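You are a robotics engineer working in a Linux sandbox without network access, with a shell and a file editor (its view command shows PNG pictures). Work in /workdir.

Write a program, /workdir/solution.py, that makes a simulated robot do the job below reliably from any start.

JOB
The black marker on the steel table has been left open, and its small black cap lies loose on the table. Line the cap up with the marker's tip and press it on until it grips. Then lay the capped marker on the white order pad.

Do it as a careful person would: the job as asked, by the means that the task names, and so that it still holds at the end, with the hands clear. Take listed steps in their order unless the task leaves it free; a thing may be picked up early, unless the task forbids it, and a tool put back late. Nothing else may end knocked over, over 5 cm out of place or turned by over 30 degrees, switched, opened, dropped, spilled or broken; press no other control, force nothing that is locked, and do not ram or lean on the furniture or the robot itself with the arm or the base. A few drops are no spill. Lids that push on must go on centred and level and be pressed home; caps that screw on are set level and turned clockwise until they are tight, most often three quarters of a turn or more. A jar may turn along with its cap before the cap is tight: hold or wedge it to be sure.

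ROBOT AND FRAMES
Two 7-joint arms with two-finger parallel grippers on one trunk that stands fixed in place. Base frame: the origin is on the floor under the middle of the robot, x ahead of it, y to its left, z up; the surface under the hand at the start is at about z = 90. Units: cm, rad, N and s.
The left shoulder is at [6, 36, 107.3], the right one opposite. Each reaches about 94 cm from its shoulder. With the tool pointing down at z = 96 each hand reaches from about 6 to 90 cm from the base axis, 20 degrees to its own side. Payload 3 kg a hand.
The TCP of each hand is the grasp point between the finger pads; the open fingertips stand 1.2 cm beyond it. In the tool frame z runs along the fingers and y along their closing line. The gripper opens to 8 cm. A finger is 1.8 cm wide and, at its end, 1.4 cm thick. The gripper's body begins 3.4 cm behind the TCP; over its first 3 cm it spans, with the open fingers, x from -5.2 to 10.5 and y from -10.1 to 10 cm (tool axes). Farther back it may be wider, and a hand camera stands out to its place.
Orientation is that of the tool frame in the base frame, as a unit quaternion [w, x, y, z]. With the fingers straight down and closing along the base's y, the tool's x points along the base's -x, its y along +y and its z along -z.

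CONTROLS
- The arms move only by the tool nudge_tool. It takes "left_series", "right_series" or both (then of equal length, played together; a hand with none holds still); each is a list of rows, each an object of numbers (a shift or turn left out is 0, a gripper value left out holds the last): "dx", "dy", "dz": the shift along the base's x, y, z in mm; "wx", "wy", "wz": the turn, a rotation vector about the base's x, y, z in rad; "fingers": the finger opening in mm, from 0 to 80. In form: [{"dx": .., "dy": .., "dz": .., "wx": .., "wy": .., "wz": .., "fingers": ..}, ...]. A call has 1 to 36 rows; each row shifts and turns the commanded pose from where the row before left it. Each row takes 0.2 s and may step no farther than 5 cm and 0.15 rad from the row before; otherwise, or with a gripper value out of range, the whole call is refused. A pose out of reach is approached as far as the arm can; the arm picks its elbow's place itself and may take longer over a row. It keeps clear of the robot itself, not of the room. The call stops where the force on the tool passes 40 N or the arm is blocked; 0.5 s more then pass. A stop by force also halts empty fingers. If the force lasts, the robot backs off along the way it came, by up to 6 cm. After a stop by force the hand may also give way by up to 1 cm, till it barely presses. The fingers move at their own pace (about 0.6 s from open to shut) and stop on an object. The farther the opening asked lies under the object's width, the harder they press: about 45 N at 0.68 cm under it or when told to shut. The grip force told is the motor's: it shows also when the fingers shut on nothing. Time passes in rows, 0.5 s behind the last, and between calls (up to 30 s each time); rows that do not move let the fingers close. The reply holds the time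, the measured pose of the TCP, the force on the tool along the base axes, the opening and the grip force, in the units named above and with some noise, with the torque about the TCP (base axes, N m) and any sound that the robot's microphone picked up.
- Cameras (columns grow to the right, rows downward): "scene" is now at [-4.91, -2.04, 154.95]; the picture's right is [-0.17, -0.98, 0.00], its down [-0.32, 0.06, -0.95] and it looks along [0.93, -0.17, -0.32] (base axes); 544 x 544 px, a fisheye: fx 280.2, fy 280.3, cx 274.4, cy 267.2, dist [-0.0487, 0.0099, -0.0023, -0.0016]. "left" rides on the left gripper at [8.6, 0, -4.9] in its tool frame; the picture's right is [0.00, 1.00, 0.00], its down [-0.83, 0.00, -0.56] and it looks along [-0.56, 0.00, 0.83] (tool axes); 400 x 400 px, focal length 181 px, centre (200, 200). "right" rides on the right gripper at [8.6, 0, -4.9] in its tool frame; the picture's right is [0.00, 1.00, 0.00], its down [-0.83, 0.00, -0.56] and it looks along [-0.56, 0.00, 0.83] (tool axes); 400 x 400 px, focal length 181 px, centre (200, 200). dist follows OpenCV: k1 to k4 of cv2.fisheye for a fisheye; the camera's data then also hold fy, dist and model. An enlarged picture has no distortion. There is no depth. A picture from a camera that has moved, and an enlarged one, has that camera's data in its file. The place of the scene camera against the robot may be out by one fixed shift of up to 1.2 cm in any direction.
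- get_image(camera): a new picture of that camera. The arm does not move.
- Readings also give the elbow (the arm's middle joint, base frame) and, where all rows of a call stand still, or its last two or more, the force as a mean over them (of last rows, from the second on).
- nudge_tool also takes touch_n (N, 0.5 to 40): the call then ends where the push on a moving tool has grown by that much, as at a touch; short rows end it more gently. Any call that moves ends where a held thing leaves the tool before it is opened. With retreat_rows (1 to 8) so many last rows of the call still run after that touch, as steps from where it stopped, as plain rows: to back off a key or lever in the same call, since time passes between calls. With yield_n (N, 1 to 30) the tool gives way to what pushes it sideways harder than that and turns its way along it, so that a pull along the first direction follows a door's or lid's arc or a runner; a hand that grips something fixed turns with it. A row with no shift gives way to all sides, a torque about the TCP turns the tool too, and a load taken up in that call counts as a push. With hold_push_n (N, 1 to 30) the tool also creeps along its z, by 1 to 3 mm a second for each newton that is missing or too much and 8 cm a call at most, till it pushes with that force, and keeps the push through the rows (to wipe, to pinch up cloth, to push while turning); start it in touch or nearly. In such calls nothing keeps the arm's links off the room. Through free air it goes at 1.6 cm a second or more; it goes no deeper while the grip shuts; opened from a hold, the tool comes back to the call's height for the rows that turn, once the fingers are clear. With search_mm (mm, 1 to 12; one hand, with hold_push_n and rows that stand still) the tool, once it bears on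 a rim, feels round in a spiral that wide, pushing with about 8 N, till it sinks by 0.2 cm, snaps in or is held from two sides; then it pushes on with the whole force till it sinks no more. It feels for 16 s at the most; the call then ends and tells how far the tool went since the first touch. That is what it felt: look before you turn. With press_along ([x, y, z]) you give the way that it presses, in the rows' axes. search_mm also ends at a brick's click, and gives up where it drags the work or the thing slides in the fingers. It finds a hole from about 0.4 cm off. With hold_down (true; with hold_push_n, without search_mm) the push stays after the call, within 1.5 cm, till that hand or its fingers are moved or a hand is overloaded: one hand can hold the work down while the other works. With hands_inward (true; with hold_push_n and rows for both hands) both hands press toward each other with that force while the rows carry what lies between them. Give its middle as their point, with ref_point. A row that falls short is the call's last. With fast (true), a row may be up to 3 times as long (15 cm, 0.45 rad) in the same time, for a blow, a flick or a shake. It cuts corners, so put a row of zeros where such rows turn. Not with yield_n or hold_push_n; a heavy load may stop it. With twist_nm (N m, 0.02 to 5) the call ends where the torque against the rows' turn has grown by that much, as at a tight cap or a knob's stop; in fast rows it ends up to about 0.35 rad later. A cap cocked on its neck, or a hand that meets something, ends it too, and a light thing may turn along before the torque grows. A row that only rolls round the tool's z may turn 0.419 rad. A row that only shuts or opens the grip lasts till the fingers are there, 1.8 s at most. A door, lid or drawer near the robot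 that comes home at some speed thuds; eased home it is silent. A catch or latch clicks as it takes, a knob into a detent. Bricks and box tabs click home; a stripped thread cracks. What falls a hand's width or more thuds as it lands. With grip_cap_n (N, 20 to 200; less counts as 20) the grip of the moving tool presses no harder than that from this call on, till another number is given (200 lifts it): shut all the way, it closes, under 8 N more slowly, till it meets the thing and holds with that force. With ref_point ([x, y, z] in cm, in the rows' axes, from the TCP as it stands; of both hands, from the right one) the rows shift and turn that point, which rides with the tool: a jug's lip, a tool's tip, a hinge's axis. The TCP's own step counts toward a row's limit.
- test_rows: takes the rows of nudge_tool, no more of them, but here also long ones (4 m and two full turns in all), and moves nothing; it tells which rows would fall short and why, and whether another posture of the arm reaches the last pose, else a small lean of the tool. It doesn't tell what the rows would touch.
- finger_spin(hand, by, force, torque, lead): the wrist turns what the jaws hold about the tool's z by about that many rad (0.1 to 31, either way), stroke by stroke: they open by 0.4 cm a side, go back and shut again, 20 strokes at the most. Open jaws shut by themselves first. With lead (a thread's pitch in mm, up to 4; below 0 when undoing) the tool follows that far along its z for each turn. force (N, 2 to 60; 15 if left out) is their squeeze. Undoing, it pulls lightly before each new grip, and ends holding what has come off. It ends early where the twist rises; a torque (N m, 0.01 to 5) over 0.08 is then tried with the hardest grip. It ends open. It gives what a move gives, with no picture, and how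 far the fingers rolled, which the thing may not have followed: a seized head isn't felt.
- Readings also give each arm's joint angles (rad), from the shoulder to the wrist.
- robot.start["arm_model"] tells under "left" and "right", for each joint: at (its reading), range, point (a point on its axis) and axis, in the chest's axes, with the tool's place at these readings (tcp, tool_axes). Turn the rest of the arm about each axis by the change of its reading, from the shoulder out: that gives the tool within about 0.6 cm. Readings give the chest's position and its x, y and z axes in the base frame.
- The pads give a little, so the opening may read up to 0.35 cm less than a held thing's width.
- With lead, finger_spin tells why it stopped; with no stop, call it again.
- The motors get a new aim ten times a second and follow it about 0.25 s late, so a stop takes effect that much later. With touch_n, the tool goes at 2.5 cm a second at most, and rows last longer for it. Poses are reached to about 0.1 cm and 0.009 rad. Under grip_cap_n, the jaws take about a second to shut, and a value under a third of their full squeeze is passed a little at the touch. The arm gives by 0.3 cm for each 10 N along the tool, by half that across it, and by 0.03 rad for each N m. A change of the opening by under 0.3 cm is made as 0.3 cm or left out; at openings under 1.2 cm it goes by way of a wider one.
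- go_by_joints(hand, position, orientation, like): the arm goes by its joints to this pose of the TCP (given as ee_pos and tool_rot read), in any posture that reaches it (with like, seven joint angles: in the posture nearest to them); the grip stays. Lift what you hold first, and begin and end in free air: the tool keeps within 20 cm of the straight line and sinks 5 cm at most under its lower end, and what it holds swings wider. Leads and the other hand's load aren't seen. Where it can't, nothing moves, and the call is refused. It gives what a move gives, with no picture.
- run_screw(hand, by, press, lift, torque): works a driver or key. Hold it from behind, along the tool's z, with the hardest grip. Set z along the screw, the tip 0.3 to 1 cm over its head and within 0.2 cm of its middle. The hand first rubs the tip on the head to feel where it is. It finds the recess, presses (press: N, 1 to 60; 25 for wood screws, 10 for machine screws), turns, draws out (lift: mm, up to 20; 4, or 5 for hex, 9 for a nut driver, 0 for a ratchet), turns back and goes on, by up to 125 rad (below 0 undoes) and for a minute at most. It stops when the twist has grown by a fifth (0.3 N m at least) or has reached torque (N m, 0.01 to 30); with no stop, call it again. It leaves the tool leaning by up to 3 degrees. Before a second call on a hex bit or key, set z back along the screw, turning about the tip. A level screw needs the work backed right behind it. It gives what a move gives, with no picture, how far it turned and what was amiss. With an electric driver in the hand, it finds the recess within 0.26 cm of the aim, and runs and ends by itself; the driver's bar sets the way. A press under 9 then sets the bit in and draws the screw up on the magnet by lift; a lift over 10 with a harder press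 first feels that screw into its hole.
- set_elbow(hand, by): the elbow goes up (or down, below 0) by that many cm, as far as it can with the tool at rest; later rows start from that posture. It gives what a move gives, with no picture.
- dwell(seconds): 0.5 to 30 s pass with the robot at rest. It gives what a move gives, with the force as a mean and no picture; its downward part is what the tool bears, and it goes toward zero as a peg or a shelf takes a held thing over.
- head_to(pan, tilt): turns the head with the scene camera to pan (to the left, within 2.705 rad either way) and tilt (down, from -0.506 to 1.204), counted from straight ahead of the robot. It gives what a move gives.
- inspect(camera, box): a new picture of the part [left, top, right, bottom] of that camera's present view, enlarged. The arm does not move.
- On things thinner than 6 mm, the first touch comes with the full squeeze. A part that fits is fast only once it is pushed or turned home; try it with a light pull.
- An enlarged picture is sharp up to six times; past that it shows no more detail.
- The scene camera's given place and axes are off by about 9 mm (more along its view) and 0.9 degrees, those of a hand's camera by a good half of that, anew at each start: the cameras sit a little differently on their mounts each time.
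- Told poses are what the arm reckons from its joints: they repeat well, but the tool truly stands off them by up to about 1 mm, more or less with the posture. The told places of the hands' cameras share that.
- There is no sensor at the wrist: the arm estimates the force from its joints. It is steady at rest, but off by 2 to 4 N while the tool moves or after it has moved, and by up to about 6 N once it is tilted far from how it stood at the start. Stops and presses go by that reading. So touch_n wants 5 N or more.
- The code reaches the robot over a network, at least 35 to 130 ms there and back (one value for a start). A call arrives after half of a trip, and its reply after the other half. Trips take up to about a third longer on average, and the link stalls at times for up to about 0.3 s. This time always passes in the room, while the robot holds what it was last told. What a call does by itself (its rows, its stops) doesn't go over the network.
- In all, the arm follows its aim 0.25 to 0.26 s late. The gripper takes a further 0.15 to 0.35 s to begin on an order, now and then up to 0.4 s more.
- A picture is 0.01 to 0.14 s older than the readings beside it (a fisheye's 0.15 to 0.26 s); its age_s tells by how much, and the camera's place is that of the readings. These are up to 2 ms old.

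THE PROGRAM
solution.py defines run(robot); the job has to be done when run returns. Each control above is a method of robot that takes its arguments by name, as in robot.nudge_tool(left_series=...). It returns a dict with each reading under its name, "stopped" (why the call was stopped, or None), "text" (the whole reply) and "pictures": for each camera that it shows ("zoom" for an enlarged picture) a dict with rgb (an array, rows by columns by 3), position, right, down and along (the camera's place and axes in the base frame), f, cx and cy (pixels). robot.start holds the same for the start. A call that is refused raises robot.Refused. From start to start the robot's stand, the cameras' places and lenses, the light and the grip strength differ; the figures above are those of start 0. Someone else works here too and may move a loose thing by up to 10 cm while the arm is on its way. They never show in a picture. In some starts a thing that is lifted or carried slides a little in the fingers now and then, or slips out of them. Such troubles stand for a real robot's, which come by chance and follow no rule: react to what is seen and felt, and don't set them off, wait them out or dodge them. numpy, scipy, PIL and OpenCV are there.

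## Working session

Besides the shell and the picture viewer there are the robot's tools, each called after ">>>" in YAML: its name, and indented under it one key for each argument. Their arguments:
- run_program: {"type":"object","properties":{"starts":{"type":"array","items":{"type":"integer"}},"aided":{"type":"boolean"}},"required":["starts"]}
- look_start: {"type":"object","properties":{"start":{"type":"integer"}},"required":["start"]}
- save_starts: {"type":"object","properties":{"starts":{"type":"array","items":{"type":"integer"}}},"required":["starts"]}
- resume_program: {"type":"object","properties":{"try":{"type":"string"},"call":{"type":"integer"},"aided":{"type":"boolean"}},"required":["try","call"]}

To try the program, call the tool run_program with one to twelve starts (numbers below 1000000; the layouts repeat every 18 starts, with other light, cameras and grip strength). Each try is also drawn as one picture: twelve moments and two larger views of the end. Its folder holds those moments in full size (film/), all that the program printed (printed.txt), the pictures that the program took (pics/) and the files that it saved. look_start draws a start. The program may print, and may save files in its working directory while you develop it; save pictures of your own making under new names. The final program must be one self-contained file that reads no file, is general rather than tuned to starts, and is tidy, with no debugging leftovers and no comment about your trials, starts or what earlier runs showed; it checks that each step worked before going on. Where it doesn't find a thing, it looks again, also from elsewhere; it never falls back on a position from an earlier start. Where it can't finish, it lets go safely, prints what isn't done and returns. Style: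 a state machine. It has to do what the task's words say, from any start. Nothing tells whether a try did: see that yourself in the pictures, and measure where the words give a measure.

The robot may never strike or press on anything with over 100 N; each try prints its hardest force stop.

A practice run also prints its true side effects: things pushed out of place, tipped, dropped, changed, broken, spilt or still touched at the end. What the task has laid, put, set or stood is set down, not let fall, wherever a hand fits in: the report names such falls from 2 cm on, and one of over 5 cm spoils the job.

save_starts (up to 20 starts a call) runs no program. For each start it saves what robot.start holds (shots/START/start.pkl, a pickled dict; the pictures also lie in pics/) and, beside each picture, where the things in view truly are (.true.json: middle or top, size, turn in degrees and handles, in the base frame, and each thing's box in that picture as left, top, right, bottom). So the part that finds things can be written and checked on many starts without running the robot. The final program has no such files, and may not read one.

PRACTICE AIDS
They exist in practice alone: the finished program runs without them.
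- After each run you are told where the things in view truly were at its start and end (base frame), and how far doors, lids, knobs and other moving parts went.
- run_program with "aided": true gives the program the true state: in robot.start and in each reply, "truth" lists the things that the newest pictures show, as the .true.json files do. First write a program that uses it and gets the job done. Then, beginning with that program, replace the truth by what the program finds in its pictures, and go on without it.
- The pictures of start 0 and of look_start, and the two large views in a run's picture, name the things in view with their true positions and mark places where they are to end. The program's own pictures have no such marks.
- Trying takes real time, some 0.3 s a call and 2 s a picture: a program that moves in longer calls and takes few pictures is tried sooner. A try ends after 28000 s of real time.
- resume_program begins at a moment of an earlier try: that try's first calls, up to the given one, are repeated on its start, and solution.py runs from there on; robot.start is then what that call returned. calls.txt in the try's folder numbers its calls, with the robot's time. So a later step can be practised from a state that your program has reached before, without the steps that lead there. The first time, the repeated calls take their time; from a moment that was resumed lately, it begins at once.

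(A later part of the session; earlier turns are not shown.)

View /tmp/a.png

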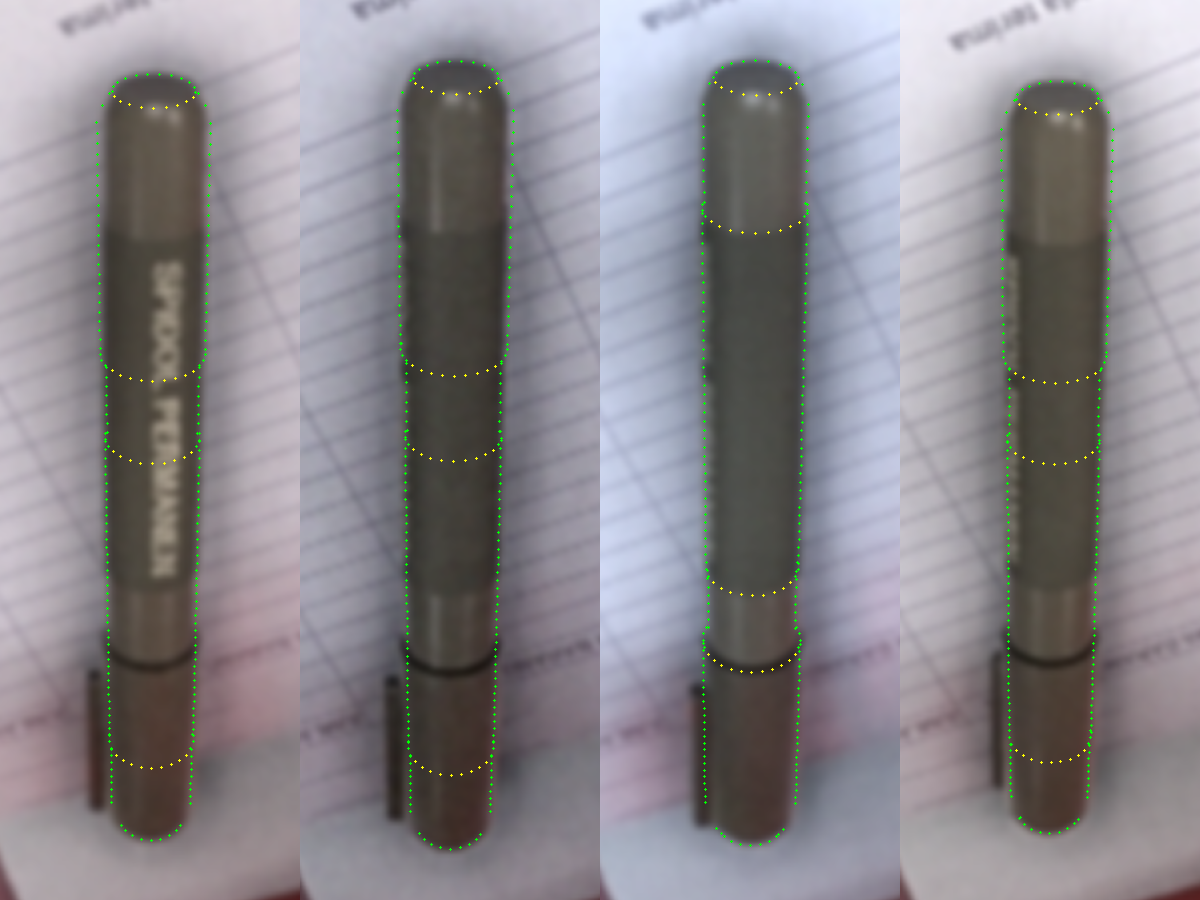

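```bash
cd /workdir; ls -la . src runs; cat src/a_geometry.py src/b_fit.py
```

```text
.:
total 6380
drwxr-xr-x  7 agent agent    4096 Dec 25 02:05 .
drwxr-xr-x 22 root  root     4096 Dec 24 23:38 ..
-rw-r--r--  1 agent agent    2790 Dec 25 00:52 base.py
-rw-r--r--  1 agent agent    5445 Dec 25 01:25 cal.pkl
-rw-r--r--  1 agent agent 6393818 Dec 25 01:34 cloud.pkl
-rw-r--r--  1 agent agent    6583 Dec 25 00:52 collect.py
-rw-r--r--  1 agent agent     676 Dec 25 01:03 dat.py
-rw-r--r--  1 agent agent     868 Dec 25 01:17 dev.py
-rw-r--r--  1 agent agent    2634 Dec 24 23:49 kin.py
-rw-r--r--  1 agent agent    3405 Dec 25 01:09 meas.py
-rw-r--r--  1 agent agent     471 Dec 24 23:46 mont.py
drwxr-xr-x  2 agent agent    4096 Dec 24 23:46 pics
drwxr-xr-x 32 agent agent    4096 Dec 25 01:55 runs
drwxr-xr-x 20 agent agent    4096 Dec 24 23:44 shots
-rw-r--r--  1 agent agent    3564 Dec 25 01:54 solution.py
drwxr-xr-x  2 agent agent    4096 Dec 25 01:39 src
drwxr-xr-x  3 agent agent    4096 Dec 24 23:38 start0
-rw-r--r--  1 agent agent    1109 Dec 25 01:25 t_cal.py
-rw-r--r--  1 agent agent     603 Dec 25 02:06 t_dbg.py
-rw-r--r--  1 agent agent     714 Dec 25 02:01 t_dbg2.py
-rw-r--r--  1 agent agent     999 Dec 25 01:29 t_find.py
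-rw-r--r--  1 agent agent    1011 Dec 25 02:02 t_find2.py
-rw-r--r--  1 agent agent    2394 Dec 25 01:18 t_finger.py
-rw-r--r--  1 agent agent    3488 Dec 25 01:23 t_finger2.py
-rw-r--r--  1 agent agent     735 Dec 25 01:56 t_hand.py
-rw-r--r--  1 agent agent    1697 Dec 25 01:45 t_held.py
-rw-r--r--  1 agent agent     533 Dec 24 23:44 t_list.py
-rw-r--r--  1 agent agent     505 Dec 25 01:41 t_moves.py
-rw-r--r--  1 agent agent    1378 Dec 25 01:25 t_mprof.py
-rw-r--r--  1 agent agent     944 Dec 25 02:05 t_pad.py
-rw-r--r--  1 agent agent     956 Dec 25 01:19 t_prof.py
-rw-r--r--  1 agent agent     614 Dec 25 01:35 t_show.py
-rw-r--r--  1 agent agent    1223 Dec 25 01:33 t_st.py

runs:
total 128
drwxr-xr-x 32 agent agent 4096 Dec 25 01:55 .
drwxr-xr-x  7 agent agent 4096 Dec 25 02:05 ..
drwxr-xr-x  4 agent agent 4096 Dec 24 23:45 002_start0
drwxr-xr-x  4 agent agent 4096 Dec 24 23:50 003_start0
drwxr-xr-x  4 agent agent 4096 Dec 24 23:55 004_start0
drwxr-xr-x  4 agent agent 4096 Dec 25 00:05 005_start0
drwxr-xr-x  4 agent agent 4096 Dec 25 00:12 006_start0
drwxr-xr-x  4 agent agent 4096 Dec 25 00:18 007_start0
drwxr-xr-x  4 agent agent 4096 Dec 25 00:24 008_start1
drwxr-xr-x  4 agent agent 4096 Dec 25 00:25 008_start2
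drwxr-xr-x  4 agent agent 4096 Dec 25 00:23 008_start3
drwxr-xr-x  4 agent agent 4096 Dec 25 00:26 008_start4
drwxr-xr-x  4 agent agent 4096 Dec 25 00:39 009_start2
drwxr-xr-x  4 agent agent 4096 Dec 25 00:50 010_start2
drwxr-xr-x  4 agent agent 4096 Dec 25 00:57 011_start10
drwxr-xr-x  4 agent agent 4096 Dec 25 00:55 011_start11
drwxr-xr-x  4 agent agent 4096 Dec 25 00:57 011_start12
drwxr-xr-x  4 agent agent 4096 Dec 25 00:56 011_start13
drwxr-xr-x  4 agent agent 4096 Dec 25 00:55 011_start14
drwxr-xr-x  4 agent agent 4096 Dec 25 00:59 011_start15
drwxr-xr-x  4 agent agent 4096 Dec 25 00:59 011_start16
drwxr-xr-x  4 agent agent 4096 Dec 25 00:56 011_start5
drwxr-xr-x  4 agent agent 4096 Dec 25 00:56 011_start6
drwxr-xr-x  4 agent agent 4096 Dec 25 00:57 011_start7
drwxr-xr-x  4 agent agent 4096 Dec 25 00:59 011_start8
drwxr-xr-x  4 agent agent 4096 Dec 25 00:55 011_start9
drwxr-xr-x  4 agent agent 4096 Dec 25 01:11 012_start12
drwxr-xr-x  4 agent agent 4096 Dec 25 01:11 012_start5
drwxr-xr-x  4 agent agent 4096 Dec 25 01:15 012_start6
drwxr-xr-x  4 agent agent 4096 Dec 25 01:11 012_start7
drwxr-xr-x  4 agent agent 4096 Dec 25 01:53 013_start2
drwxr-xr-x  4 agent agent 4096 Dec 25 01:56 014_start2

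src:
total 48
drwxr-xr-x 2 agent agent  4096 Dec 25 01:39 .
drwxr-xr-x 7 agent agent  4096 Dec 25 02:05 ..
-rw-r--r-- 1 agent agent  2255 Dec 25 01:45 a_geometry.py
-rw-r--r-- 1 agent agent 12402 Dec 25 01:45 b_fit.py
-rw-r--r-- 1 agent agent 12267 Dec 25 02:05 c_find.py
-rw-r--r-- 1 agent agent  3703 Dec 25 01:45 d_held.py
-rw-r--r-- 1 agent agent  1883 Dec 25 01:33 d_room.py
"""Caps the open marker and lays it on the order pad.

The left hand takes the cap and the right hand the marker. Every position comes from the two hand
cameras: the outlines of the parts are fitted to the edges in the pictures, and what stands around
them is mapped by stereo. Units are cm, rad and N; a pose is a 4 x 4 matrix.
"""
from collections import namedtuple

import cv2
import numpy as np
from scipy import ndimage
from scipy.spatial import cKDTree
from scipy.spatial.transform import Rotation

# ---------------------------------------------------------------------------------------------
# Poses
# ---------------------------------------------------------------------------------------------
X, Y, Z = np.eye(3)


def unit(vectors):
    return vectors / np.maximum(np.linalg.norm(vectors, axis=-1, keepdims=True), 1e-9)


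def pose(position=(0, 0, 0), rotation=np.eye(3)):
    matrix = np.eye(4)
    matrix[:3, :3], matrix[:3, 3] = rotation, position
    return matrix


def turn(vector):
    return pose(rotation=Rotation.from_rotvec(vector).as_matrix())


def motion(six):
    """A shift by the first three numbers with a turn by the last three."""
    return pose(six[:3]) @ turn(six[3:6])


def aimed(position, z_axis, x_axis):
    """The pose with this z axis whose x axis comes nearest to the given one."""
    z_axis = unit(np.asarray(z_axis, float))
    x_axis = unit(x_axis - z_axis * (x_axis @ z_axis))
    return pose(position, np.column_stack([x_axis, np.cross(z_axis, x_axis), z_axis]))


def level(heading):
    return np.array([np.cos(heading), np.sin(heading), 0.0])


def heading_of(vector):
    return np.arctan2(vector[1], vector[0])


def inverse(matrix):
    return pose(-matrix[:3, :3].T @ matrix[:3, 3], matrix[:3, :3].T)


def moved(matrix, points):
    return np.asarray(points) @ matrix[:3, :3].T + matrix[:3, 3]


def turn_between(start, end):
    return Rotation.from_matrix(end[:3, :3] @ start[:3, :3].T).as_rotvec()


def grid(*ranges):
    """All combinations of the given values, one in each row."""
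    return np.stack(np.meshgrid(*ranges, indexing='ij'), -1).reshape(-1, len(ranges)).astype(float)


def span(low, high, step):
    return np.linspace(low, high, int(np.ceil((high - low) / step - 1e-6)) + 1)


# ---------------------------------------------------------------------------------------------
# Pictures, and the fitting of outlines to them
# ---------------------------------------------------------------------------------------------
Outline = namedtuple('Outline', 'points across darker')
Outline.__doc__ = """Points on edges, the directions across them, and whether the side behind is darker (1),
brighter (-1) or either (0)."""


def blurred(image, sigma):
    return cv2.GaussianBlur(image, (0, 0), sigma)


def sampled(image, pixels):
    """The image's values at these places (any array of column, row); zero outside it."""
    flat = pixels.reshape(-1, 2).astype(np.float32)
    rows = np.pad(flat, ((0, 1000 - len(flat) % 1000), (0, 0))).reshape(-1, 1000, 2)
    values = cv2.remap(image, rows, None, cv2.INTER_LINEAR)
    return values.reshape(-1, *image.shape[2:])[:len(flat)].reshape(pixels.shape[:-1] + image.shape[2:])


class View:
    """One picture and the pose of the camera that took it."""

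    def __init__(self, picture, camera):
        self.camera = camera
        self.focal = picture['f']
        self.centre = np.array([picture['cx'], picture['cy']]) - 0.5
        self.rgb = blurred(np.asarray(picture['rgb'], np.float32)[..., :3], 0.9)
        self.size = np.array(self.rgb.shape[1::-1])
        self.grey = self.rgb.mean(2)
        d_row, d_column = np.gradient(self.rgb, axis=(0, 1))
        energy = (d_row ** 2 + d_column ** 2).mean(2)
        self.noise = max(0.3, np.sqrt(np.percentile(energy, 35)))
        slopes = np.dstack([d_column.mean(2), d_row.mean(2)]) * np.sqrt(energy)[..., None]
        directions = np.dstack([(d_column ** 2 - d_row ** 2).mean(2), 2 * (d_column * d_row).mean(2), slopes])
        self.directions = directions / (energy + (2 + 2 * self.noise) ** 2)[..., None]
        self.softened = {}

    @property
    def eye(self):
        return self.camera[:3, 3]

    def project(self, points):
        local = (points - self.eye) @ self.camera[:3, :3]
        return self.centre + self.focal * local[..., :2] / np.maximum(local[..., 2:], 0.5)

    def shows(self, pixels, border=3):
        return ((pixels > border) & (pixels < self.size - 1 - border)).all(-1)

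    def pixels_per_cm(self, point):
        return self.focal / max((point - self.eye) @ self.camera[:3, 2], 1.0)

    def trace(self, outline, placed):
        """Where a placed outline lies in the picture, and its normals there."""
        points = moved(placed, outline.points)
        across = outline.across @ placed[:3, :3].T
        along = unit(np.cross(across, points - self.eye))
        pixels = self.project(points)
        normals = unit(self.project(points + 0.01 * along) - pixels) @ [[0, 1], [-1, 0]]
        outward = ((self.project(points + 0.01 * across) - pixels) * normals).sum(-1, keepdims=True)
        return pixels, normals * np.sign(outward)

    def support(self, outline, placed, shifts, slack):
        """For each shift of the outline, how well edges of the same direction run within slack cm of it."""
        if not len(outline.points):
            return np.zeros(len(shifts))
        points = moved(placed, outline.points)
        sigma = max(1, round(slack * self.pixels_per_cm(points.mean(0))))
        if sigma not in self.softened:
            soft = blurred(self.directions, sigma) - 0.7 * blurred(self.directions, 3 * sigma)
            self.softened[sigma] = soft * np.sqrt(sigma)
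        nx, ny = self.trace(outline, placed)[1].T
        found = sampled(self.softened[sigma], self.project(points + shifts[:, None]))
        wanted = np.column_stack([nx * nx - ny * ny, 2 * nx * ny, outline.darker * nx, outline.darker * ny])
        return (found * wanted).sum(2).mean(1)

    def edges_near(self, outline, placed, reach):
        """For each point of the outline, the best edge within reach cm: pixel, normal and weight."""
        pixels, normals = self.trace(outline, placed)
        reach = max(2.5, reach * self.pixels_per_cm(moved(placed, outline.points.mean(0))))
        steps = np.arange(-int(reach) - 3, int(reach) + 4)
        beside = (normals @ [[0, 1], [-1, 0]])[:, None, None] * np.array([-3, -1.5, 0, 1.5, 3])[:, None]
        places = (pixels[:, None] + normals[:, None] * steps[:, None])[:, :, None] + beside
        profile = sampled(self.rgb, places).mean(2)
        slope = (profile[:, 2:] - profile[:, :-2]) / 2
        strength = np.sqrt((slope ** 2).mean(2))
        before, peak, after = strength[:, :-2], strength[:, 1:-1], strength[:, 2:]
        steps = steps[2:-2]
        quality = peak / (peak + 1.5 + 2 * self.noise) * (peak >= before) * (peak > after)
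        quality *= (peak > 0.5 + self.noise) & self.shows(places[:, 2:-2, 2])
        quality *= np.where(slope[:, 1:-1].mean(2) * outline.darker[:, None] < 0, 0.5, 1.0)
        best = np.arange(len(pixels)), (quality * np.exp(-0.7 * (steps / reach) ** 2)).argmax(1)
        bend = np.minimum(before[best] - 2 * peak[best] + after[best], -1e-6)
        offset = steps[best[1]] + np.clip(0.5 * (before[best] - after[best]) / bend, -0.5, 0.5)
        return pixels + normals * offset[:, None], normals, quality[best] * self.shows(pixels)


Sighting = namedtuple('Sighting', 'view shape placed')


def outlines_of(sightings, blockers=()):
    """The visible outline of each sighting; the others in its view and the blockers may hide parts."""
    outlines = []
    for sighting in sightings:
        others = [(other.shape, other.placed) for other in sightings
                  if other.view is sighting.view and other is not sighting]
        outline = sighting.shape.outline(moved(inverse(sighting.placed), sighting.view.eye))
        points = moved(sighting.placed, outline.points)
        seen = sighting.view.shows(sighting.view.project(points))
        rays = points[:, None] + unit(sighting.view.eye - points)[:, None] * span(0.2, 9, 0.25)[:, None]
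        for shape, placed in others + list(blockers):
            seen &= ~shape.contains(moved(inverse(placed), rays), 0.04).any(1)
        outlines.append(Outline(*(part[seen] for part in outline)))
    return outlines


def fit(sightings_at, spread, reaches, blockers=()):
    """Finds the numbers for which sightings_at(numbers) lies on the pictures' edges.

    spread says how far from zero each number is expected, and reaches how far edges are sought in each
    round. Also returns, for each sighting, the share of its outline that found an edge.
    """
    spread = np.asarray(spread, float)
    numbers = np.zeros(len(spread))
    for reach in reaches:
        sightings = sightings_at(numbers)
        outlines = outlines_of(sightings, blockers)
        used = [k for k, outline in enumerate(outlines) if len(outline.points) >= 5]
        if not used:
            return numbers, np.zeros(len(sightings))
        edges = [sightings[k].view.edges_near(outlines[k], sightings[k].placed, reach) for k in used]
        owner = np.concatenate([np.full(len(outlines[k].points), k) for k in used])
        targets, normals, weights = (np.concatenate(part) for part in zip(*edges))
        scale = np.array([max(0.7, 0.25 * reach * s.view.pixels_per_cm(s.placed[:3, 3])) for s in sightings])[owner]

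        def misses(values):
            now = sightings_at(values)
            pixels = [now[k].view.project(moved(now[k].placed, outlines[k].points)) for k in used]
            return ((np.concatenate(pixels) - targets) * normals).sum(1) / scale

        miss = misses(numbers)
        slopes = np.column_stack([(misses(numbers + step) - miss) / 0.01 for step in 0.01 * np.diag(spread)])
        change = np.zeros(len(spread))
        for _ in range(6):
            weighted = slopes.T * (0.5 * weights / (1 + (miss + slopes @ change) ** 2 / 2))
            change = -np.linalg.solve(weighted @ slopes + np.eye(len(spread)), weighted @ miss + numbers / spread)
        numbers = numbers + change * spread
    on_edge = (np.abs(misses(numbers)) < 1.8) * np.minimum(1, weights / 0.4)
    return numbers, np.array([on_edge[owner == k].mean() if k in used else 0.0 for k in range(len(sightings))])


# ---------------------------------------------------------------------------------------------
# Shapes
# ---------------------------------------------------------------------------------------------
class Turned:
    """A body of revolution about its z axis, given as (z, radius) from the blunt end to the working end."""

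    def __init__(self, profile, rings, bore=0.0):
        self.z, self.radius = np.array(profile, float).T
        self.bore = bore
        rings = rings + [(self.z[-1], bore)]
        self.length = float(self.z[-1] - self.z[0])
        self.middle = (self.z[0] + self.z[-1]) / 2
        sides = []
        for (z0, r0), (z1, r1) in zip(profile, profile[1:]):
            count = int((z1 - z0) / 0.16)
            sides += [(z0 + (z1 - z0) * t, r0 + (r1 - r0) * t, (r1 - r0) / (z1 - z0))
                      for t in (np.arange(count) + 0.5) / max(count, 1)]
        self.sides = np.array(sides)
        self.rings = np.array([(z, r, angle) for z, r in rings
                               for angle in np.linspace(0, 2 * np.pi, int((72 if r == bore else 36) * r), endpoint=False)])

    def contains(self, points, margin=0.0):
        z = points[..., 2]
        within = (z > self.z[0] - margin) & (z < self.z[-1] + margin)
        return within & (np.hypot(points[..., 0], points[..., 1]) < np.interp(z, self.z, self.radius) + margin)

    def outline(self, eye):
        z, radius, slope = np.tile(self.sides, (2, 1)).T
        cosine = (radius + slope * (eye[2] - z)) / max(np.hypot(eye[0], eye[1]), 1e-3)
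        angle = heading_of(eye) + np.repeat([1, -1], len(self.sides)) * np.arccos(np.clip(cosine, -1, 1))
        points = np.column_stack([radius * np.cos(angle), radius * np.sin(angle), z])[np.abs(cosine) < 1]
        along = np.column_stack([slope * np.cos(angle), slope * np.sin(angle), z * 0 + 1])[np.abs(cosine) < 1]
        on_ring = np.arange(len(points) + len(self.rings)) >= len(points)
        z, radius, angle = self.rings.T
        points = np.vstack([points, np.column_stack([radius * np.cos(angle), radius * np.sin(angle), z])])
        along = np.vstack([along, np.column_stack([-np.sin(angle), np.cos(angle), z * 0])])
        to_eye = unit(eye - points)
        across = unit(np.cross(along, to_eye))
        depths = 0.05 * np.arange(1, 36) + 0.004 * np.arange(1, 36) ** 2
        rays = points[:, None] + to_eye[:, None] * np.concatenate([depths, [0], -depths])[:, None]
        ahead, behind = (self.contains(rays + side * across[:, None]).any(1) for side in (0.06, -0.06))
        hidden = self.contains(rays[:, :len(depths)], -0.015).any(1)
        clear = ~hidden & (np.linalg.norm(np.cross(unit(along), to_eye), axis=1) > 0.25)
        seen = clear & (on_ring | (ahead != behind))
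        on_bore = on_ring & np.isclose(np.hypot(*points.T[:2]), self.bore)
        darker = np.where(on_bore, np.sign((across * points)[:, :2].sum(1)), behind.astype(int) - ahead)
        return Outline(points[seen], across[seen], darker[seen])


class Lines:
    """Straight edges, each given as start, end, the direction across it and which side is darker."""

    def __init__(self, lines, step):
        parts = [(np.add(start, t * np.subtract(end, start)), across, darker) for start, end, across, darker in lines
                 for t in np.linspace(0, 1, int(np.linalg.norm(np.subtract(end, start)) / step) + 1)]
        self.edges = Outline(*(np.array(part, float) for part in zip(*parts)))

    def contains(self, points, margin=0.0):
        return np.zeros(points.shape[:-1], bool)

    def outline(self, eye):
        return self.edges


class Boxes:
    """A solid made of boxes, each given as its ranges in x, y and z."""

    def __init__(self, boxes):
        self.boxes = np.array(boxes, float)

    def distance(self, points):
        gaps = [np.maximum(np.abs(points - box.mean(1)) - np.ptp(box, axis=1) / 2, 0) for box in self.boxes]
        return np.min([np.linalg.norm(gap, axis=-1) for gap in gaps], axis=0)

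    def contains(self, points, margin=0.0):
        return self.distance(points) <= margin

    def surface(self, step):
        points = [(grid(*(span(low, high, step) for low, high in box)), box) for box in self.boxes]
        return np.vstack([p[np.isclose(p[:, :, None], box).any((1, 2))] for p, box in points])
```

```bash
cd /workdir; cat src/c_find.py
```

```text
def bar(z_from, z_to, radius):
    return [(z_from, radius), (z_to, radius)]


# The marker's origin is the shoulder on which the cap seats; the cap's origin is the middle of its mouth.
BARREL = [(-10.08, 0.57)] + bar(-9.78, -8.1, 0.72) + bar(-8.1, -1.57, 0.748) + bar(-1.57, 0, 0.72)
BARREL_RINGS = [BARREL[0], (-8.1, 0.748), (-1.57, 0.748)]
NECK_LENGTH, TIP_LENGTH = 1.8, 3.28
NIB = [(NECK_LENGTH, 0.32), (2.6, 0.18), (3.12, 0.155), (TIP_LENGTH, 0.06)]
MARKER = Turned(BARREL + bar(0, NECK_LENGTH, 0.555) + NIB, BARREL_RINGS + [(0, 0.72), (NECK_LENGTH, 0.555)])
CAP = Turned([(-4.35, 0.59)] + bar(-3.95, 0, 0.81), [(-4.35, 0.59), (0, 0.81)], bore=0.6)
CAPPED = Turned(BARREL + bar(0, 3.95, 0.81) + [(4.35, 0.59)], BARREL_RINGS + [(0, 0.81), (4.35, 0.59)])

TABLE = 90.0
PAD_SIZE, PAD_HEIGHT = np.array([19.7, 12.2]), 0.75
PAD_CORNERS = [(*(signs * PAD_SIZE / 2), 0) for signs in ((1, 1), (-1, 1), (-1, -1), (1, -1))]
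PAD_SIDES = [Lines([(start, end, unit(np.add(start, end)), 0)], 0.3)
             for start, end in zip(PAD_CORNERS, PAD_CORNERS[1:] + PAD_CORNERS[:1])]


def finger_edges(opening):
    """The borders of the two dark finger pads in the tool frame."""
    lines = []
    for side in (1, -1):
        def at(x, y, z):
            return x, side * (opening / 2 + y), z
        lines += [(at(0.717, 0.945, -0.6), at(0.717, 0.945, 0.5), side * Y, 1),
                  (at(0.717, 0.2, 0.92), at(0.717, 0.75, 0.92), Z, 1),
                  (at(0.7, 0.83, -0.597), at(-0.7, 0.775, -0.681), side * Y, 1),
                  (at(-0.85, 0.2, -0.681), at(-0.85, 0.65, -0.681), -Z, 1),
                  (at(0.717, 0.2, -0.597), at(0.717, 0.7, -0.597), Z, 0)]
    return Lines(lines, 0.08)


# ---------------------------------------------------------------------------------------------
# Finding things
# ---------------------------------------------------------------------------------------------
Found = namedtuple('Found', 'shape placed share')
NOT_FOUND = Found(None, None, 0.0)


def best_shift(sightings, shifts, slack, blockers=()):
    """The shift under which the sightings' outlines have the most support, and that support."""
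    support = sum(sighting.view.support(outline, sighting.placed, shifts, slack)
                  for sighting, outline in zip(sightings, outlines_of(sightings, blockers)))
    return support.max(), shifts[support.argmax()]


def leading(guesses, count):
    """The guesses with the highest scores; the score stands first in each."""
    return sorted(guesses, key=lambda guess: -guess[0])[:count]


def camera_error(views, openings, tool):
    """How the fingers must be moved to lie where the pictures show them, and how well they then fit."""
    camera = views[0].camera
    sightings = [Sighting(view, finger_edges(opening), tool) for view, opening in zip(views, openings)]
    across = span(-1.4, 1.4, 0.07)
    sight = aimed((0, 0, 0), tool[:3, 3] - camera[:3, 3], camera[:3, 0])
    guesses = [best_shift(sightings, moved(sight, grid(across, across, [depth])), 0.06)
               for depth in span(-1.7, 1.7, 0.12)]
    results = []
    for _, shift in leading(guesses, 3):
        def error(numbers):
            return camera @ motion(numbers) @ inverse(camera) @ pose(shift)
        numbers, shares = fit(lambda n: [s._replace(placed=error(n) @ tool) for s in sightings],
                              [0.4] * 3 + [0.004] * 3, (0.15, 0.08, 0.05, 0.04))
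        results.append((shares.mean(), error(numbers)))
    return leading(results, 1)[0]


def lying(shape, middle, heading):
    return aimed(middle, level(heading), Z) @ pose(-shape.middle * Z)


def standing(shape, middle):
    return aimed(middle, -Z, X) @ pose(-shape.middle * Z)


def stands(placed):
    return abs(placed[2, 2]) > 0.9


def enclosure(sighting, blockers):
    """How completely the part stands out dark from the ground, all round."""
    view, shape, placed = sighting
    outline = outlines_of([sighting], blockers)[0]
    outline = Outline(*(part[outline.darker != 0] for part in outline))
    if len(outline.points) < 1.3 * len(shape.sides):
        return 0.0
    pixels, normals = view.trace(outline, placed)
    edges, _, weights = view.edges_near(outline, placed, 0.12)
    width = max(2.0, 0.07 * view.pixels_per_cm(placed[:3, 3]))
    on_edge = (weights > 0.2) & (np.linalg.norm(edges - pixels, axis=1) < 0.6 * width)
    outward = width * outline.darker[:, None] * normals
    profile = sampled(view.grey, pixels[:, None] + outward[:, None] * span(-2, 2, 0.5)[:, None])
    stands_out = profile[:, 4:7].max(1) - profile[:, :5].min(1) > 3 + 3 * view.noise
    good = 0.4 * (on_edge & (profile[:, 6] - profile[:, 2] > 2)) + 0.3 * on_edge + 0.3 * stands_out
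    good *= profile[:, :5].min(1) < 1.5 * np.median(profile[:, 0]) + 10
    z = outline.points[:, 2]
    side = np.cross(outline.points, moved(inverse(placed), view.eye))[:, 2] > 0
    at_end = np.isclose(z, shape.z[0]) | np.isclose(z, shape.z[-1])
    stretch = np.where(at_end, -1 - (z > shape.middle), 2 * ((z - shape.z[0]) // 2.25) + side)
    worst = sorted(good[stretch == k].mean() for k in np.unique(stretch) if (stretch == k).sum() >= 4)[:3]
    return (good.mean() + np.mean(worst)) / 2


def settle(view, shape, placed, blockers):
    """Fits a resting part to the picture, starting from a pose that is nearly right."""
    pixel = 1 / view.pixels_per_cm(placed[:3, 3])

    def at(numbers):
        tilt = motion([0, 0, 0, numbers[3], numbers[4], 0])
        return pose(numbers[:3]) @ placed @ pose(shape.middle * Z) @ tilt @ pose(-shape.middle * Z)

    tilts = [0.01, 0.01] if stands(placed) else [0.2, 0.1 / shape.length]
    numbers, _ = fit(lambda n: [Sighting(view, shape, at(n))], [1, 1, 0.5] + tilts,
                     (0.3 + 2 * pixel, 0.2 + pixel, 0.1 + pixel, 0.06, 0.04), blockers)
    return Found(shape, at(numbers), enclosure(Sighting(view, shape, at(numbers)), blockers))


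def find_near(view, shape, poses, radius, blockers):
    """The best fit of a resting part within radius of any of the given poses."""
    def shifted(placed, shifts, slack):
        support, shift = best_shift([Sighting(view, shape, placed)], shifts, slack, blockers)
        return support, pose(shift) @ placed

    slack = max(0.1, radius / 12)
    around = grid(span(-radius, radius, slack), span(-radius, radius, slack), [0])
    results = []
    for _, placed in leading([shifted(placed, around, slack) for placed in poses], 2):
        results.append(settle(view, shape, placed, blockers))
        placed = results[-1].placed
        if not stands(placed):
            lengthwise = span(-3, 3, 0.04)[:, None] * placed[:3, 2]
            results.append(settle(view, shape, shifted(placed, lengthwise, 0.04)[1], blockers))
    return max(results, key=lambda found: found.share)


class Plan:
    """A grid of cells on the table, seen from above."""

    def __init__(self, low, high, step):
        self.step = step
        self.xs, self.ys = np.arange(low[0], high[0], step), np.arange(low[1], high[1], step)
        self.shape = len(self.xs), len(self.ys)

    def points(self, height):
        return grid(self.xs, self.ys, [height]).reshape(*self.shape, 3)

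    def picture(self, view, height):
        """The view laid flat on the plane at this height, and where it shows that plane."""
        pixels = view.project(self.points(height))
        sigma = 0.35 * self.step * view.pixels_per_cm(view.eye + view.camera[:3, 2] * (view.eye[2] - height))
        return sampled(blurred(view.rgb, max(sigma, 0.3)), pixels), view.shows(pixels)

    def strip_mean(self, image, heading, length, width):
        reach = int(np.hypot(length, width) / 2 / self.step) + 1
        offsets = grid(*[np.arange(-reach, reach + 1) * self.step] * 2, [0]) @ turn(heading * Z)[:3, :2]
        kernel = np.clip((np.array([length, width]) / 2 - np.abs(offsets)) / self.step + 0.5, 0, 1).prod(1)
        return cv2.filter2D(image, -1, (kernel / kernel.sum()).reshape(2 * reach + 1, -1))

    def beside(self, image, offset):
        return ndimage.shift(image, -np.round(offset[:2] / self.step), order=0, mode='nearest')

    def peaks(self, score, apart, count):
        """The cells of the highest local maxima."""
        is_peak = (score == ndimage.maximum_filter(score, int(2 * apart / self.step) + 1)) & (score > 0)
        return [tuple(cell) for cell in sorted(np.argwhere(is_peak), key=lambda c: -score[tuple(c)])[:count]]


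def dark_bars(view, plan, height, length, count):
    """Middles and headings of the most distinct dark bars of about this length at this height."""
    rgb, shown = plan.picture(view, height)
    light = np.log(rgb.max(2) + 10)
    headings = np.arange(24) * np.pi / 24
    scores = np.zeros((len(headings), *plan.shape), np.float32)
    for heading, score in zip(headings, scores):
        along, across = level(heading), level(heading + np.pi / 2)
        piece = plan.strip_mean(light, heading, length / 4, 0.9)
        inside = np.where(shown, piece, np.inf)
        contrast = np.minimum(plan.beside(piece, 1.7 * across), plan.beside(piece, -1.7 * across)) - inside
        pieces = [plan.beside(contrast, t * length * along) for t in (-0.27, 0, 0.27)]
        ends = [plan.beside(piece, side * (0.8 * length + 0.5) * along) - inside for side in (1, -1)]
        score[:] = np.sqrt(np.clip(np.min(pieces + (ends if length < 6 else []), axis=0), 0, 0.4))
    return [(plan.points(height)[cell], headings[blurred_scores.argmax()])
            for cell in plan.peaks(blurred(scores.max(0), 1), length / 6 + 1, count)
            for blurred_scores in [ndimage.gaussian_filter1d(scores[:, cell[0], cell[1]], 1, mode='wrap')]]


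def middle_of(found):
    return moved(found.placed, found.shape.middle * Z)


def part_guesses(view, plan, shapes):
    """Places in the plan where the view shows something like one of the shapes, each with its likely poses."""
    length = shapes[0].length
    guesses = [(middle, shape, [lying(shape, middle, heading + flip + offset / length) for offset in (-0.9, 0, 0.9)])
               for middle, heading in dark_bars(view, plan, TABLE + 0.9, length, 6)
               for shape in shapes for flip in (0, np.pi)]
    if CAP in shapes:
        guesses += [(middle, CAP, [standing(CAP, middle)]) for middle, _ in dark_bars(view, plan, TABLE + 2.3, length, 6)]
    return guesses


def find_part(view, plan, shapes, blockers):
    """The best fit of one of the shapes resting anywhere in the plan, apart from the blockers."""
    results = [find_near(view, shape, poses, 1 + shape.length / 12, blockers)
               for _, shape, poses in part_guesses(view, plan, shapes)]
    results = [found for found in results
               if not any(shape.contains(moved(inverse(placed), middle_of(found)), 0.5) for shape, placed in blockers)]
    return max(results, key=lambda found: found.share, default=NOT_FOUND)


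def find_pad(view, plan, blockers):
    """The best fit of the order pad, a light rectangle, anywhere in the plan."""
    rgb, shown = plan.picture(view, TABLE + PAD_HEIGHT)
    light = np.log(rgb.min(2) + 10)
    headings = span(-np.pi / 2, np.pi / 2, 0.08)
    scores = np.zeros((len(headings), *plan.shape))
    for heading, score in zip(headings, scores):
        for quarter, (reach, length) in enumerate([PAD_SIZE, PAD_SIZE[::-1]] * 2):
            outward = level(heading + quarter * np.pi / 2)
            strip = np.where(shown, plan.strip_mean(light, heading_of(outward), 1.0, length - 2), np.nan)
            step = plan.beside(strip, (reach / 2 - 0.7) * outward) - plan.beside(strip, (reach / 2 + 0.7) * outward)
            score += np.minimum(np.abs(np.nan_to_num(step)), 0.2)
    results = []
    for cell in plan.peaks(scores.max(0), 2.0, 12):
        start = pose(plan.points(TABLE + PAD_HEIGHT)[cell]) @ turn(headings[scores[:, cell[0], cell[1]].argmax()] * Z)

        def at(numbers):
            return start @ motion([*numbers[:3], 0, 0, numbers[3]])

        numbers, shares = fit(lambda n: [Sighting(view, side, at(n)) for side in PAD_SIDES],
                              [1, 1, 0.3, 0.1], (1.2, 0.8, 0.5, 0.4, 0.3), blockers)
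        results.append(Found(None, at(numbers), shares.mean()))
    return max(results, key=lambda found: found.share, default=NOT_FOUND)
```

```bash
cd /workdir; cat src/d_held.py src/d_room.py dev.py dat.py
```

```text
Hold = namedtuple('Hold', 'shape grip')
Hold.__doc__ = """A held part and its pose in the tool frame."""


def fingers(opening):
    def both(x, y, z):
        return [[x, sorted(side * (opening / 2 + np.array(y))), z] for side in (1, -1)]
    return both((-0.9, 0.9), (0, 1.4), (-1, 1.1)) + both((-1.05, 1.05), (0.6, 2.7), (-3.4, -0.7))


def search_hold(views, tool, hold, blockers, play):
    """Roughly where a held part sits: between the pads it can slide, by up to play cm, and pivot."""
    along, slack = hold.grip[:3, 2], max(0.04, play / 20)
    steps = grid(span(-play, play, slack), span(-0.2, 0.2, 0.1), span(-play / 2, play / 2, slack))
    shifts = steps @ np.array([along, Y, np.cross(along, Y)]) @ tool[:3, :3].T
    guesses = []
    for pivot in span(-0.25 * play, 0.25 * play, 0.25 / hold.shape.length):
        grip = turn(pivot * Y) @ hold.grip
        support, shift = best_shift([Sighting(view, hold.shape, tool @ grip) for view in views], shifts, slack, blockers)
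        guesses.append((support - 0.3 * abs(pivot) / hold.shape.length, pose(shift @ tool[:3, :3]) @ grip))
    return hold._replace(grip=leading(guesses, 1)[0][1])


def register(view, parts, blockers):
    """Shifts a view's camera sideways so that parts whose poses are known lie on their pictures."""
    for radius, slack in ((4.5, 0.15), (0.5, 0.04)):
        shifts = grid(*[span(-radius, radius, slack)] * 2) @ view.camera[:3, :2].T
        shift = best_shift([Sighting(view, *part) for part in parts], shifts, slack, blockers)[1]
        view.camera = pose(-shift) @ view.camera


def fit_holds(views, tools, holds, blockers):
    """Fits both held parts to the pictures of the two hands' cameras and, last, the scene camera.

    Each hand, with its camera, and the scene camera may stand a little off their told poses. Returns
    the share of each outline that each view bears out, the holds and the poses of the parts.
    """
    frame = pose((tools[0] @ holds[0].grip)[:3, 3], views[-1].camera[:3, :3])

    def state(numbers):
        motions = [motion(six) for six in numbers.reshape(-1, 6)]
        errors = [frame @ error @ inverse(frame) for error in motions[2:]]
        now = [hold._replace(grip=slide @ hold.grip) for hold, slide in zip(holds, motions)]
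        return errors, now, [error @ tool @ hold.grip for error, tool, hold in zip(errors, tools, now)]

    def sightings_at(numbers):
        errors, _, places = state(numbers)
        return [Sighting(view, hold.shape, inverse(error) @ placed)
                for view, error in zip(views, errors) for hold, placed in zip(holds, places)]

    spread = [0.3, 0.05, 0.3, 0.008, 0.04, 0.008] * 2 + ([0.1] * 3 + [0.004] * 3) * 2 + [0.2, 0.2, 1.0] + [0.014] * 3
    numbers, shares = fit(sightings_at, spread, (0.2, 0.14, 0.1, 0.07, 0.05, 0.04, 0.03), blockers)
    global LAST; LAST = sightings_at(numbers)
    return (shares.reshape(3, 2), *state(numbers)[1:], LAST)


def measure_holds(views, tools, holds, blockers, play):
    """Where the cap and the marker sit in the hands, as fit_holds tells it, from the best of several starts."""
    def parts():
        return [(hold.shape, tool @ hold.grip) for tool, hold in zip(tools, holds)]

    holds = list(holds)
    holds[1] = search_hold(views[:2], tools[1], holds[1], blockers + parts()[:1], play)
    register(views[2], parts(), blockers)
    holds[0] = search_hold(views, tools[0], holds[0], blockers + parts()[1:], play / 2)
    results = [fit_holds(views, tools, [holds[0]._replace(grip=pose(shift) @ holds[0].grip), holds[1]], blockers)
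               for shift in grid([-0.18, 0, 0.18], [0], [-0.2, 0, 0.2])]
    return max(results, key=lambda result: np.sqrt(result[0]).sum())
def stereo_points(views):
    """Points on the edges in the first view; the others come in pairs taken to either side of it."""
    first = views[0]
    details = [np.arctan((blurred(view.grey, 0.5) - blurred(view.grey, 2.5)) / 6) for view in views]
    pixels = grid(np.arange(first.size[1]), np.arange(first.size[0]))[:, ::-1].reshape(*first.size[::-1], 2)
    rays = np.dstack([(pixels - first.centre) / first.focal, np.ones(first.grey.shape)]) @ first.camera[:3, :3].T
    nearness = np.linspace(0.002, 1 / 14, 160)
    costs = np.zeros((len(nearness), *first.grey.shape), np.float32)
    for cost, near in zip(costs, nearness):
        misfits = []
        for view, detail in zip(views[1:], details[1:]):
            places = view.project(first.eye + rays / near).astype(np.float32)
            seen = cv2.remap(detail, places, None, cv2.INTER_LINEAR, borderValue=9)
            misfits.append(blurred(np.minimum((seen - details[0]) ** 2, 1), 1.8))
        for one, other in zip(misfits[::2], misfits[1::2]):
            cost += 0.4 * np.minimum(one, other) + 0.05 * (one + other)
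    best = costs.argmin(0)
    lowest = costs.min(0)
    rival = np.where(np.abs(np.arange(len(nearness))[:, None, None] - best) > 6, costs, np.inf).min(0)
    texture = blurred(details[0] ** 2, 1.8)
    sure = (lowest < 0.4 * rival) & (lowest < 0.3 * texture) & (np.abs(details[0]) > 0.12 + 0.1 * first.noise)
    sure &= first.shows(pixels, 6) & (best > 0) & (best < len(nearness) - 1)
    before, after = (np.take_along_axis(costs, np.clip(best + k, 0, len(costs) - 1)[None], 0)[0] for k in (-1, 1))
    exact = best + 0.5 * (before - after) / np.maximum(before - 2 * lowest + after, 1e-9)
    points = first.eye + rays[sure] / np.interp(exact[sure], np.arange(len(nearness)), nearness)[:, None]
    return points[[len(near) >= 12 for near in cKDTree(points).query_ball_point(points, 1.0)]]


from dat import *
import glob
np.set_printoptions(precision=2,suppress=True,linewidth=200)
for f in sorted(glob.glob('/workdir/src/[a-d]_*.py')): exec(compile(open(f).read(),f,'exec'))
def tool(r,h):
    q=r[h+'_tool_rot'];return pose(r[h+'_ee_pos'],Rotation.from_quat([*q[1:],q[0]]).as_matrix())
def told(p): return pose(p['position'],np.column_stack([p['right'],p['down'],p['along']]))
def draw(sightings,blockers=(),gamma=0.7,k=2):
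    ims={}
    for s,o in zip(sightings,outlines_of(sightings,blockers)):
        im=ims.setdefault(id(s.view),cv2.resize((255*(s.view.rgb/255.)**gamma).astype('uint8'),None,fx=k,fy=k,interpolation=cv2.INTER_CUBIC))
        if len(o.points):
            for u,dk in zip(s.view.trace(o,s.placed)[0],o.darker): cv2.circle(im,tuple(np.round((u+.5)*k-.5).astype(int)),1,(0,255,0) if dk else (255,255,0),-1)
    return list(ims.values())
import pickle,glob,numpy as np,cv2
def load(s):
    f=f'runs/008_start{s}/data.pkl' if s<5 else f'runs/011_start{s}/data.pkl'
    return pickle.load(open(f,'rb'))
def get(D,tag,cam=None,k=0):
    L=[d for d in D if d['tag']==tag and (cam is None or d.get('cam')==cam)]
    return L[k] if L else None
def mont(ims,cols,name,size=None):
    ims=[cv2.resize(i,(size,size),interpolation=cv2.INTER_AREA if i.shape[0]>size else cv2.INTER_CUBIC) if size else i for i in ims]
    ims=[np.dstack([i]*3) if i.ndim==2 else i for i in ims]
    while len(ims)%cols: ims.append(ims[0]*0)
    cv2.imwrite(name,np.vstack([np.hstack(ims[i:i+cols]) for i in range(0,len(ims),cols)])[...,::-1])
```

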